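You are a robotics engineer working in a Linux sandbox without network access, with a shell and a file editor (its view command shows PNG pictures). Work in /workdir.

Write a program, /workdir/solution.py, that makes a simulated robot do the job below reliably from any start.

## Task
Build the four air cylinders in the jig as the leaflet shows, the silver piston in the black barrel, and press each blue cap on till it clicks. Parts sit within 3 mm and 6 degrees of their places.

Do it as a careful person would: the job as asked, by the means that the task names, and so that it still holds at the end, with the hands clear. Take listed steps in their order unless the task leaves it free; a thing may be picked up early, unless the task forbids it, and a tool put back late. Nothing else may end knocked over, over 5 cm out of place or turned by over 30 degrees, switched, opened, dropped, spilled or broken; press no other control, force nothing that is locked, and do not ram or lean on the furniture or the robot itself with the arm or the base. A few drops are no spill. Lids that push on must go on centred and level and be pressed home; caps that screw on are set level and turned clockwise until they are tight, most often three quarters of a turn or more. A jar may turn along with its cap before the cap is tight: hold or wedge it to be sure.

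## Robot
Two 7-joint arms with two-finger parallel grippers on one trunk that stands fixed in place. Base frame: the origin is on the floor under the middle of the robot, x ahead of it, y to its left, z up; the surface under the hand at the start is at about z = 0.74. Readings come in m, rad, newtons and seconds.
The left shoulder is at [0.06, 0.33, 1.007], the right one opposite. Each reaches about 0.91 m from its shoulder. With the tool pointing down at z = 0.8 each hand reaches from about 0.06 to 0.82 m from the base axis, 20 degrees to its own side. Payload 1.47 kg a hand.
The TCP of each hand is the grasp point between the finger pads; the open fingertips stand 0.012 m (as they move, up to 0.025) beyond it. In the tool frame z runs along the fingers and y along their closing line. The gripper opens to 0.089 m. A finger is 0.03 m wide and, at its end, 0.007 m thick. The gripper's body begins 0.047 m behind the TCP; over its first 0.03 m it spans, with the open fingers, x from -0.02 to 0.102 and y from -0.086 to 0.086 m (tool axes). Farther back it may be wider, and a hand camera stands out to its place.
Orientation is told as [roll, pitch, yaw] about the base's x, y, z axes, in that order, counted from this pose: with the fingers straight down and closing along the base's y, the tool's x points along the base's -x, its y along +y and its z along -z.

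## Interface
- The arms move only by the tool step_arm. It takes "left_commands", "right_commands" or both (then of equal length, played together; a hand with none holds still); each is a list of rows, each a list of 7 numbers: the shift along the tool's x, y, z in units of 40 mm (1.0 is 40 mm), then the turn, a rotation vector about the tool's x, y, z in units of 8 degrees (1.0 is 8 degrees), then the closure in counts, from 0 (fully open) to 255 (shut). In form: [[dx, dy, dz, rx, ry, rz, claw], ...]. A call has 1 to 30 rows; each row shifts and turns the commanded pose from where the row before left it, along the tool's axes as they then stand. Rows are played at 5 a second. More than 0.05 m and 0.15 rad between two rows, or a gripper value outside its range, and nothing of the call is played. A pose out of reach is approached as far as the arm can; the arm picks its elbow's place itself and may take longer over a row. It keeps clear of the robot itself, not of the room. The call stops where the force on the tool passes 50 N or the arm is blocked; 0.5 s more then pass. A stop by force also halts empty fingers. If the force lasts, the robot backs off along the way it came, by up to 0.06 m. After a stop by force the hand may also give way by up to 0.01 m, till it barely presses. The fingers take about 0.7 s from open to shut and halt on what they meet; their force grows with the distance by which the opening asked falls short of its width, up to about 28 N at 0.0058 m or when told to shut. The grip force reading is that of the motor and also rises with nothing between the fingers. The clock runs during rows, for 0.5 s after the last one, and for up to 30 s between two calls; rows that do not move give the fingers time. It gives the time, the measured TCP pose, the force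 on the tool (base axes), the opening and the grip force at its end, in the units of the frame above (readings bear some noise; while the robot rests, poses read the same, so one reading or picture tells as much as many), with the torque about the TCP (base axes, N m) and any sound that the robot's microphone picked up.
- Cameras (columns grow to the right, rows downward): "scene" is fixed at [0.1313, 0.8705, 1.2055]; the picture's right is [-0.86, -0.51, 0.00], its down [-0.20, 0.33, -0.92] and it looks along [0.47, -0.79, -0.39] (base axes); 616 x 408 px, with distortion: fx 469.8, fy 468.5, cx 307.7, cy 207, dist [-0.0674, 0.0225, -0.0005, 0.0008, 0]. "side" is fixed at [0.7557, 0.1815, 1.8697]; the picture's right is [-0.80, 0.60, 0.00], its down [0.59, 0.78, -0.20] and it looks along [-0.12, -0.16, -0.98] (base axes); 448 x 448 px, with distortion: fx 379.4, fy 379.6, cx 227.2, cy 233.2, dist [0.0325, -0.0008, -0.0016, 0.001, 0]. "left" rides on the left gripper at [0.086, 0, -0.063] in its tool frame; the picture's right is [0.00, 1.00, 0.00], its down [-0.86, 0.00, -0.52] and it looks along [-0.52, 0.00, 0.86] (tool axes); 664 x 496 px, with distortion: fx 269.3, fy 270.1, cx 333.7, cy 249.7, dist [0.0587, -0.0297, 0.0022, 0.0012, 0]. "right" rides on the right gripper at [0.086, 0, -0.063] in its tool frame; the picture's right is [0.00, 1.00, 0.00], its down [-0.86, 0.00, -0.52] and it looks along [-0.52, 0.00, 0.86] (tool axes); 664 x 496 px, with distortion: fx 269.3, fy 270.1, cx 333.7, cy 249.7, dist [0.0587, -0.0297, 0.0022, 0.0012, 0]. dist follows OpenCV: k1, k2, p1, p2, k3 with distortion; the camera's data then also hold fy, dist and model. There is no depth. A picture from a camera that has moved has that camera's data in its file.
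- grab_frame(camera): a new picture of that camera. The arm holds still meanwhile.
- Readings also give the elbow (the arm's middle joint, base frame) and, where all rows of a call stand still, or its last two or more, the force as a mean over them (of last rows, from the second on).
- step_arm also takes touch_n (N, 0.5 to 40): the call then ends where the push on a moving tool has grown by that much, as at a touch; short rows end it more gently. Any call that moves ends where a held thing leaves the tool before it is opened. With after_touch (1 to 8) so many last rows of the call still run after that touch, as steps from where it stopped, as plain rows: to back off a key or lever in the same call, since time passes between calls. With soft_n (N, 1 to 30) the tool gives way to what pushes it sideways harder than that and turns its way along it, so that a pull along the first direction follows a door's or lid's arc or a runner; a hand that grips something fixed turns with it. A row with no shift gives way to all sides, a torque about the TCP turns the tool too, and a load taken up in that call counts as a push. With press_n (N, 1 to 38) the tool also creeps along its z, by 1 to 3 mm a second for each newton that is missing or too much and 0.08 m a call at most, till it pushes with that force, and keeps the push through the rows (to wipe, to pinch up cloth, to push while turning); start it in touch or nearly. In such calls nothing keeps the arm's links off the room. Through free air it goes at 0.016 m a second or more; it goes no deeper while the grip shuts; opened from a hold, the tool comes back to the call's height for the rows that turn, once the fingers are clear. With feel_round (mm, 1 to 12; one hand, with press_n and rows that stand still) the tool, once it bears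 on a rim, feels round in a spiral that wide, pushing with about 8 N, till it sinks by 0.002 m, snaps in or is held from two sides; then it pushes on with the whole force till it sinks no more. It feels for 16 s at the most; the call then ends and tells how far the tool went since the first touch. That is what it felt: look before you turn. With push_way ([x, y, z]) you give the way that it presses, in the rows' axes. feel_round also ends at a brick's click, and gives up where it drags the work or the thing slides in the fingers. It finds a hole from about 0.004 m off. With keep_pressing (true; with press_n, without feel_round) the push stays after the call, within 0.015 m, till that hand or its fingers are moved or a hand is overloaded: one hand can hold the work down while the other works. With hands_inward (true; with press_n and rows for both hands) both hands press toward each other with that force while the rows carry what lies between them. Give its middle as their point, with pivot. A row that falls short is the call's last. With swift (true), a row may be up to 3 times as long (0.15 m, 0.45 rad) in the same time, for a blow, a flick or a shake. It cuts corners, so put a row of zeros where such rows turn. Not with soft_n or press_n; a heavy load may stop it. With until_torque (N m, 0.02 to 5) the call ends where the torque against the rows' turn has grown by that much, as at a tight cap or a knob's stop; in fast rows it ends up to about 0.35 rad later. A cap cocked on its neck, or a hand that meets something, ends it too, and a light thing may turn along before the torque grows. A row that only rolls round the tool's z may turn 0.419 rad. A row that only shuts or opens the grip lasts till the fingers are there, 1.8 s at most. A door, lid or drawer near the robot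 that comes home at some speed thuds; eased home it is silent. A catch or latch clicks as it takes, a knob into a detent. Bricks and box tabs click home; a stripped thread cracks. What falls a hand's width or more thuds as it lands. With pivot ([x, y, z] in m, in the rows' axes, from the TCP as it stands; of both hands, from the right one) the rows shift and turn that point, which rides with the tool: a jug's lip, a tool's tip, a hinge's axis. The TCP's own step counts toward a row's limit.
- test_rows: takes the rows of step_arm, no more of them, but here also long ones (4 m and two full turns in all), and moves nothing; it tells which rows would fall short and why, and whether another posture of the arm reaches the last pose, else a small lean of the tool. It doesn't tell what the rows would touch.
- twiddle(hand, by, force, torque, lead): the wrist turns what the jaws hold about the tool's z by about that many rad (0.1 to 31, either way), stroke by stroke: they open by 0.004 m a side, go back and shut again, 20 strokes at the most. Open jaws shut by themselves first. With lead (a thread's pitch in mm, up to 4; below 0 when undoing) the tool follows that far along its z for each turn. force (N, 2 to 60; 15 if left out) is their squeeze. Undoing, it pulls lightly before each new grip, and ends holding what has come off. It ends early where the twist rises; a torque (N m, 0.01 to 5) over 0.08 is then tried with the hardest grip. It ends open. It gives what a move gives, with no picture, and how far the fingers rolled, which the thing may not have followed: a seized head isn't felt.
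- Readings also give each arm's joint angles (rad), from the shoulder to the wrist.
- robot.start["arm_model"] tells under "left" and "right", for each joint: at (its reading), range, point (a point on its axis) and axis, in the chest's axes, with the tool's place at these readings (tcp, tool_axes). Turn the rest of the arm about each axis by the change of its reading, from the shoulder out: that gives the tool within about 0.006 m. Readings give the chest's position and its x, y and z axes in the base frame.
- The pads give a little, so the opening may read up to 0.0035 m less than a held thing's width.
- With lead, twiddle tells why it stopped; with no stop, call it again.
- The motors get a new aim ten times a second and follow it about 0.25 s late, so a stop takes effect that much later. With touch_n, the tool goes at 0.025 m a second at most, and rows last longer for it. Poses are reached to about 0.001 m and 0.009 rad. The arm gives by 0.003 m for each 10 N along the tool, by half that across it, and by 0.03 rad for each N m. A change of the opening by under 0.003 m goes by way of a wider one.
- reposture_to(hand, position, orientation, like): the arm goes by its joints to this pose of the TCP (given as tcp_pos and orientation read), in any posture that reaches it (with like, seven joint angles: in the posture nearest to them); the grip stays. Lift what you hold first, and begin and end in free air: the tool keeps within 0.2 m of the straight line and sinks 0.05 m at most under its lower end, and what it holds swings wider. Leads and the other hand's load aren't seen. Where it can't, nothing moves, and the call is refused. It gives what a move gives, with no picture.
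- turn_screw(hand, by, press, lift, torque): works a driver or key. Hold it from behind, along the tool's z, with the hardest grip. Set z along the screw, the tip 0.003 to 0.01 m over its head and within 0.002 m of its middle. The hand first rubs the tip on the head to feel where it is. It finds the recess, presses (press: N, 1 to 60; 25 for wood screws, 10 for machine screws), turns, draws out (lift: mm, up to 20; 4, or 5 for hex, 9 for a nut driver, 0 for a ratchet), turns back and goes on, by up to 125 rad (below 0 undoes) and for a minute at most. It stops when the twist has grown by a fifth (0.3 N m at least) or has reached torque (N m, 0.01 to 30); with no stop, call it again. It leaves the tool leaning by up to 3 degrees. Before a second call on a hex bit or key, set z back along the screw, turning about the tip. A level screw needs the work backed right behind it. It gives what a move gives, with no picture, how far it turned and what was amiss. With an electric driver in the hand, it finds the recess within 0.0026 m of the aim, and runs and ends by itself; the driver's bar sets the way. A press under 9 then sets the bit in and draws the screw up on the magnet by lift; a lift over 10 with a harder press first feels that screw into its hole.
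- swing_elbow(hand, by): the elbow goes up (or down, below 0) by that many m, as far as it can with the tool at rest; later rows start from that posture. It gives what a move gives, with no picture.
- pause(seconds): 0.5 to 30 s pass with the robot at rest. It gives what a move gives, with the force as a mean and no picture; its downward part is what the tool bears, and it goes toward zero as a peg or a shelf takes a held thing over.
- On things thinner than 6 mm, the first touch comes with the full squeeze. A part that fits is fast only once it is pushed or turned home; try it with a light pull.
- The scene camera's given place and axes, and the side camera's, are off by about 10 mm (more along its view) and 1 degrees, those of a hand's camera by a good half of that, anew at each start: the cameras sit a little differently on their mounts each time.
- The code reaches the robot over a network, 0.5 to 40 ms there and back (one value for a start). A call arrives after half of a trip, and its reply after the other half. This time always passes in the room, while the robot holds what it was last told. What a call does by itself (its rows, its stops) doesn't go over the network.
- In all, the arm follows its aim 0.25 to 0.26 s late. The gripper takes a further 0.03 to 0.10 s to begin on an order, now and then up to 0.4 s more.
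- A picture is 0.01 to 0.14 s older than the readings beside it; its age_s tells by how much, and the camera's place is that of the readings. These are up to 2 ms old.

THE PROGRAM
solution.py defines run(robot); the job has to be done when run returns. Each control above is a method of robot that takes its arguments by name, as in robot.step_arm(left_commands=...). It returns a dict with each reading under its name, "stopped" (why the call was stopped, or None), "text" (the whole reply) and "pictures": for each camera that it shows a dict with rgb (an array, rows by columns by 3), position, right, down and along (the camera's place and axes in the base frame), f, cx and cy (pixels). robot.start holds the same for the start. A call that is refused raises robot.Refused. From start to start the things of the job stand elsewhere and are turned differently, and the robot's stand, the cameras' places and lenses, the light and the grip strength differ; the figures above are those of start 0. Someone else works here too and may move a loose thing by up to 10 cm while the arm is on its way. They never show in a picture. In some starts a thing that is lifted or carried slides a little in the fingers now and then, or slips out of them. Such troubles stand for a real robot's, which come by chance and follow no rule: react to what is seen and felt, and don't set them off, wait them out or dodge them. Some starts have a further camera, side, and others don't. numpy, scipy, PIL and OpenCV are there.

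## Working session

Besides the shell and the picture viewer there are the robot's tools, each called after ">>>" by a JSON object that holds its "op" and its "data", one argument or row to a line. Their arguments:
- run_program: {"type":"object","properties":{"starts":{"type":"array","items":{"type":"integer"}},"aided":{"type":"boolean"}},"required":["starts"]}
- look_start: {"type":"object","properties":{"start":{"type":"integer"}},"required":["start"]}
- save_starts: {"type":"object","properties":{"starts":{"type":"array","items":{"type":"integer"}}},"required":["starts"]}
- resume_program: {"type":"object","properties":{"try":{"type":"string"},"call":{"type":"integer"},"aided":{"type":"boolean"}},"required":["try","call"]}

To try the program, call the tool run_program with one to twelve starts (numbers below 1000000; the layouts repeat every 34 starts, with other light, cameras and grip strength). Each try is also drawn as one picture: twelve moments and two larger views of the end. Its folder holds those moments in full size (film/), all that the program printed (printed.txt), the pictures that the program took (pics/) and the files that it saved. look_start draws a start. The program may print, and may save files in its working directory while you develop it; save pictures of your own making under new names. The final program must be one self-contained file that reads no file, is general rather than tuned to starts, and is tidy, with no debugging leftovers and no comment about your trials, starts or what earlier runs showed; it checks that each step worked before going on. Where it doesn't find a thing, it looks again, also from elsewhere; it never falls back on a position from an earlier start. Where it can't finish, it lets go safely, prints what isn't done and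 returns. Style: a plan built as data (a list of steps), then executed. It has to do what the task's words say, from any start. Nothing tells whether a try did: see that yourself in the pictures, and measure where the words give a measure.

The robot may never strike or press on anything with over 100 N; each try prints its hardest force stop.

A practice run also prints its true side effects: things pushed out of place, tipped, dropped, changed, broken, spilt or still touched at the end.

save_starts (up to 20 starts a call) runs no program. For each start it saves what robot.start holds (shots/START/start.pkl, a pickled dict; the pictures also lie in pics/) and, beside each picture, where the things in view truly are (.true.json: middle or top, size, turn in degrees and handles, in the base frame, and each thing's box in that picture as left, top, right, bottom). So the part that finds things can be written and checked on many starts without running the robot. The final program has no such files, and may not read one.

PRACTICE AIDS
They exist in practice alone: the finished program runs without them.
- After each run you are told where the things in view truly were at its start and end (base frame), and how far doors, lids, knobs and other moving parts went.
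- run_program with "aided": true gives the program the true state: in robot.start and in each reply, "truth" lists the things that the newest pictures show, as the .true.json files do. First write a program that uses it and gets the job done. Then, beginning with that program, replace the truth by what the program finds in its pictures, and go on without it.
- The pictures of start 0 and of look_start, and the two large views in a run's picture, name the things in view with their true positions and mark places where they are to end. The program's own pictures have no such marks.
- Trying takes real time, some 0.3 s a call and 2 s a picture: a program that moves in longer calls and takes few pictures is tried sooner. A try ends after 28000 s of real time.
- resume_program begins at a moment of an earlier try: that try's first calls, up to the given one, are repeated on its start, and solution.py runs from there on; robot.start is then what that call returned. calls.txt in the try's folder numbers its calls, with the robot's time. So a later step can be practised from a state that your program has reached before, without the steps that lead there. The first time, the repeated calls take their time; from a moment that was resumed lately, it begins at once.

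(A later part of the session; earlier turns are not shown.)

```bash
cd /workdir
python3 dev/ver.py 023 126:0 127:-0.05:0.619 128:-0.05 129:0 130:-0.05 131:-0.1:0.619; cp /tmp/a.png /tmp/v23.png
python3 dev/ver.py 024 132:-0.05 133:0:0.619 134:0.05 135:0.05 136:0.05 137:-0.15; cp /tmp/a.png /tmp/v24.png
python3 dev/ver.py 025 139:0:0.619 140:-0.1 141:-0.1 142:-0.1 143:-0.05 144:-0.15; cp /tmp/a.png /tmp/v25.png
md5sum solution.py runs/02[1-5]_*/solution.py | cut -d' ' -f1 | sort | uniq -c
for k in "left the tool|slipped out" "slid in the fingers" "fingers missed" "not where it was seen" "looks .* from near" "met something" "Not done|Once more|does not show" "All four"; do echo "$k: events $(cat runs/02[1-5]_*/printed.txt | grep -cE "$k") tries $(grep -lE "$k" runs/02[1-5]_*/printed.txt | wc -l)"; done; cat runs/02[1-5]_*/printed.txt | wc -l; cat runs/02[1-5]_*/printed.txt | grep -vE "left the tool|slipped out|slid in|missed|not where|from near|All four"
```

```text
     35 6f7fdd2f45503e09fc244dfd049b8a32
left the tool|slipped out: events 15 tries 12
slid in the fingers: events 5 tries 4
fingers missed: events 11 tries 9
not where it was seen: events 7 tries 7
looks .* from near: events 1 tries 1
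met something: events 0 tries 0
Not done|Once more|does not show: events 0 tries 0
All four: events 34 tries 34
73
```

View /tmp/v23.png

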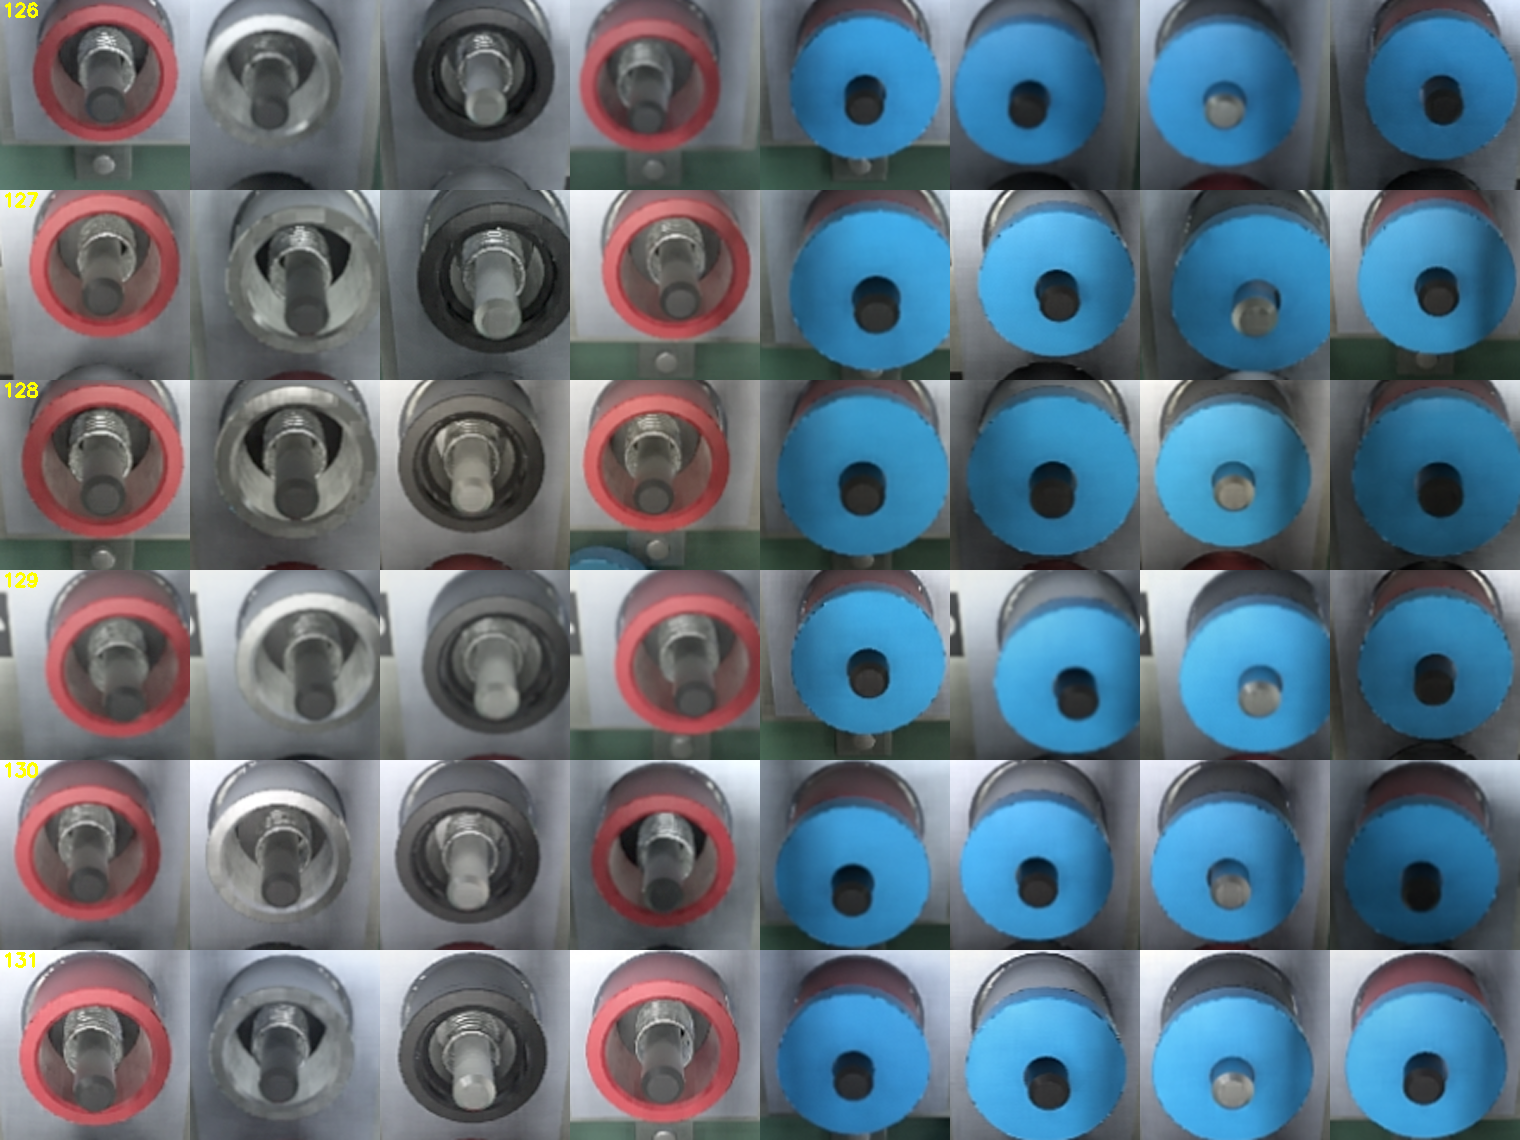

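View /tmp/v24.png

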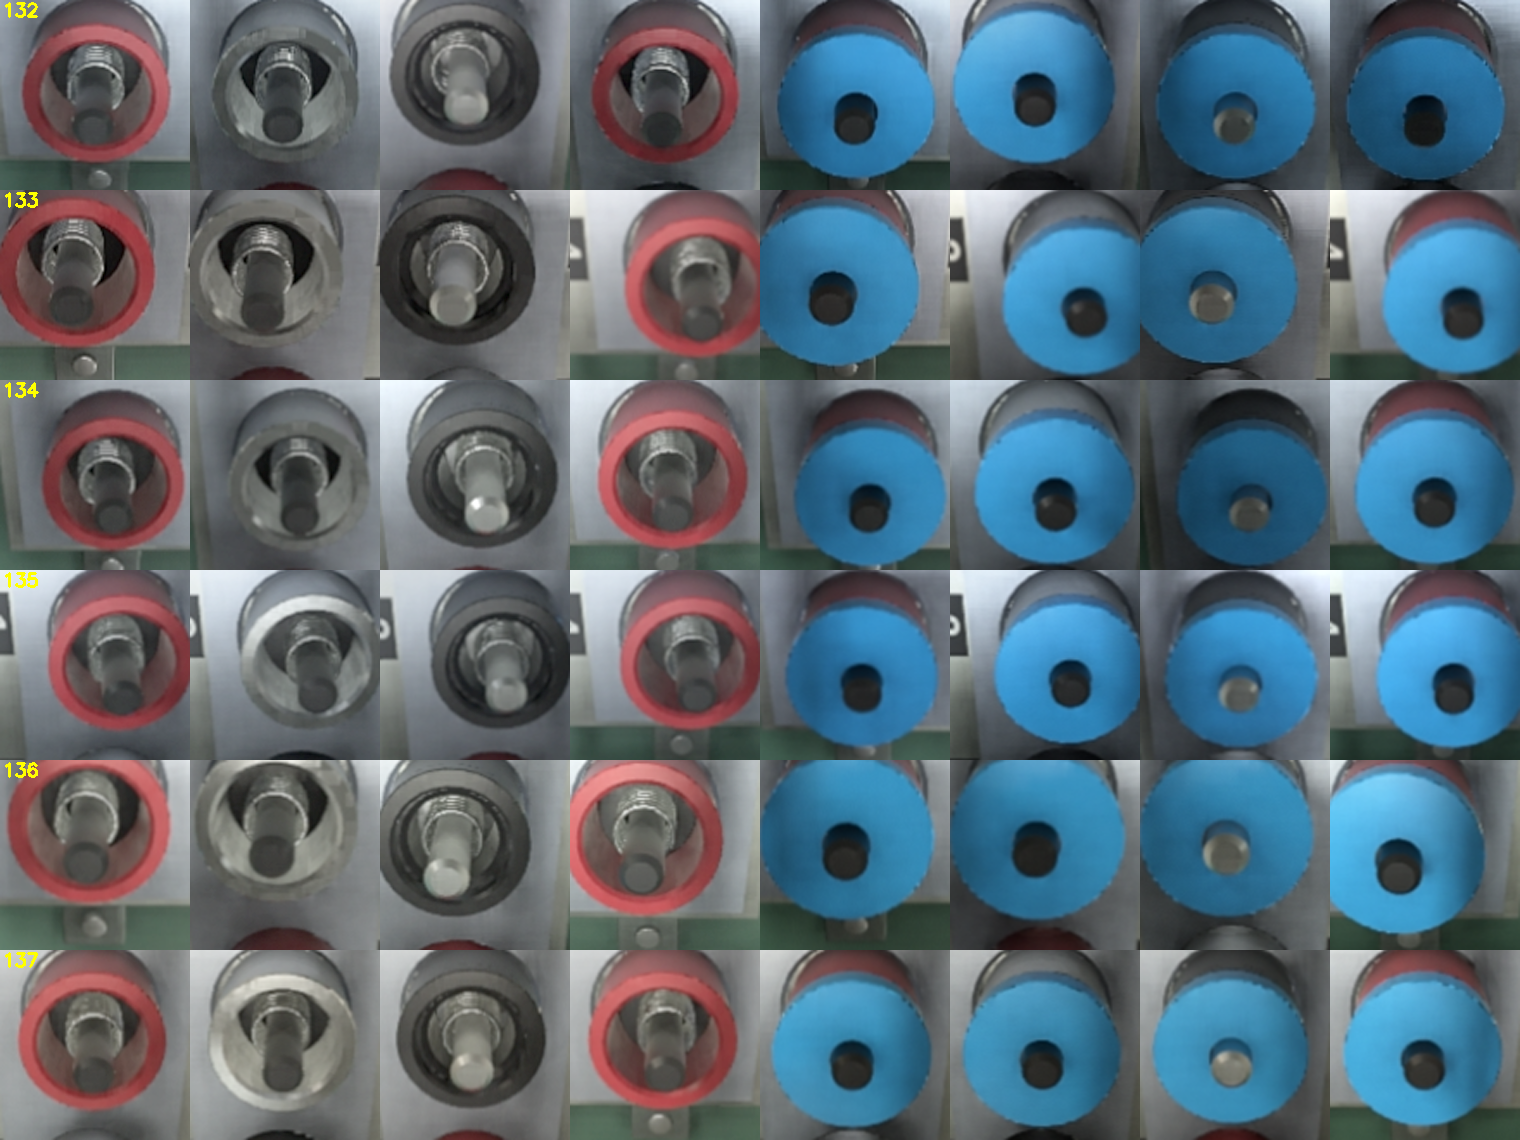

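View /tmp/v25.png

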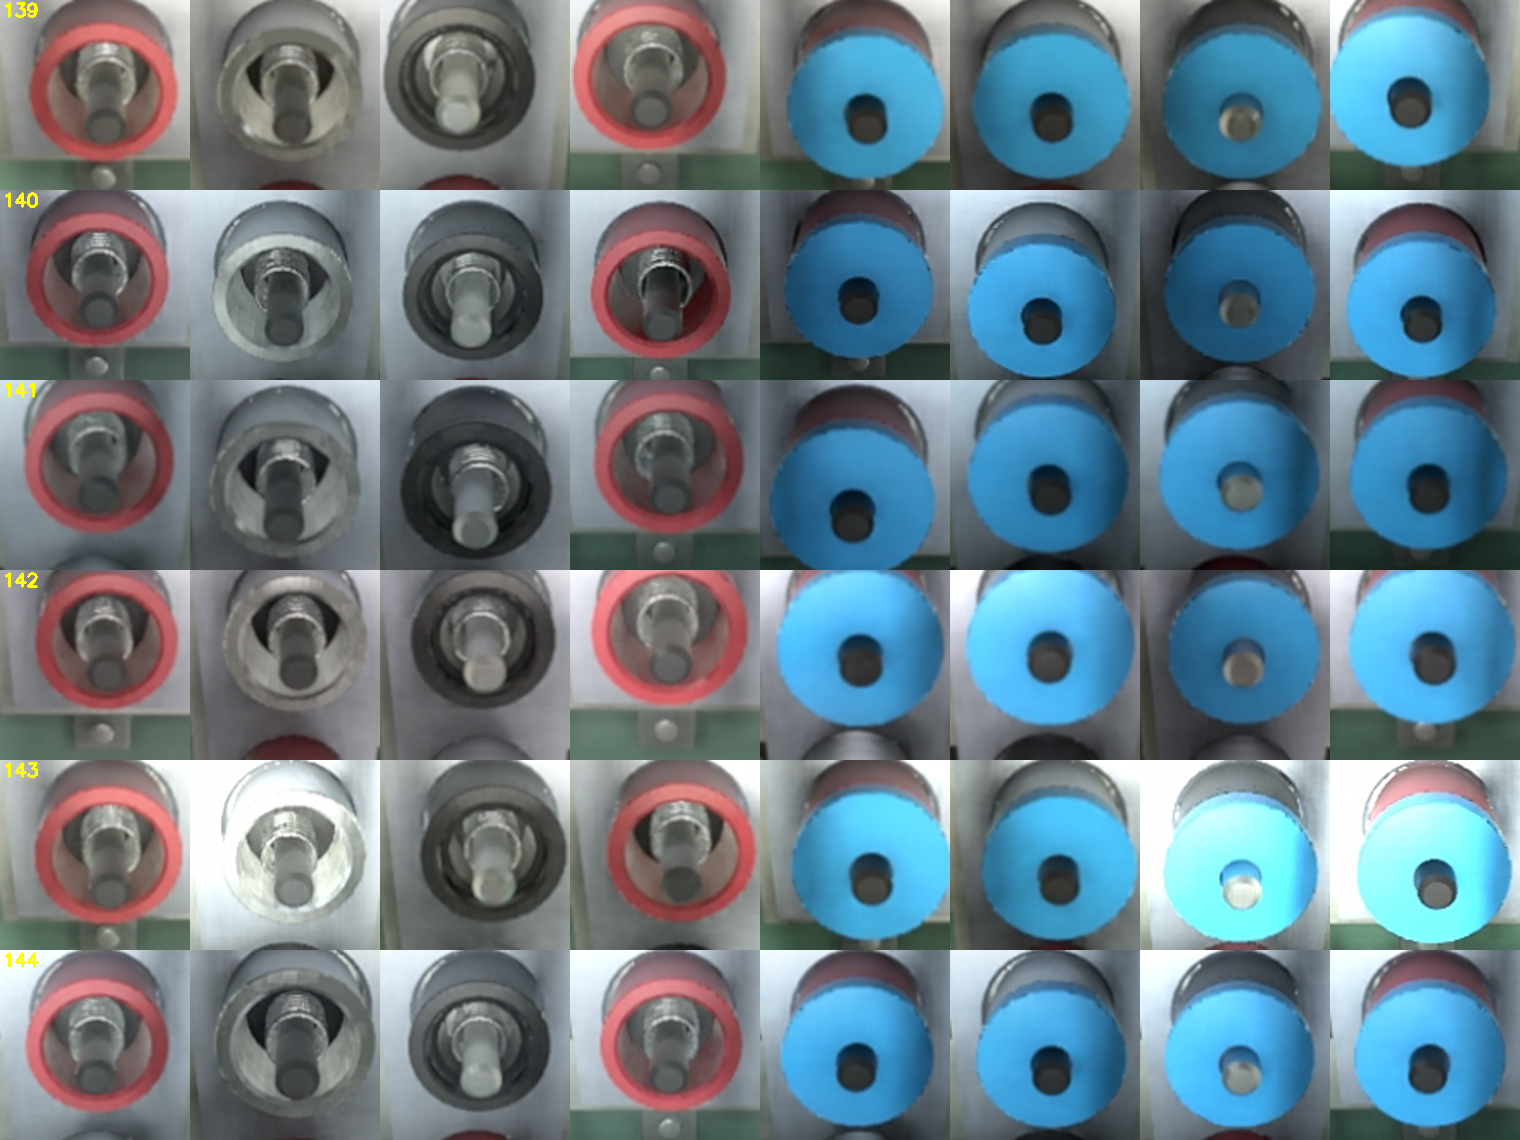

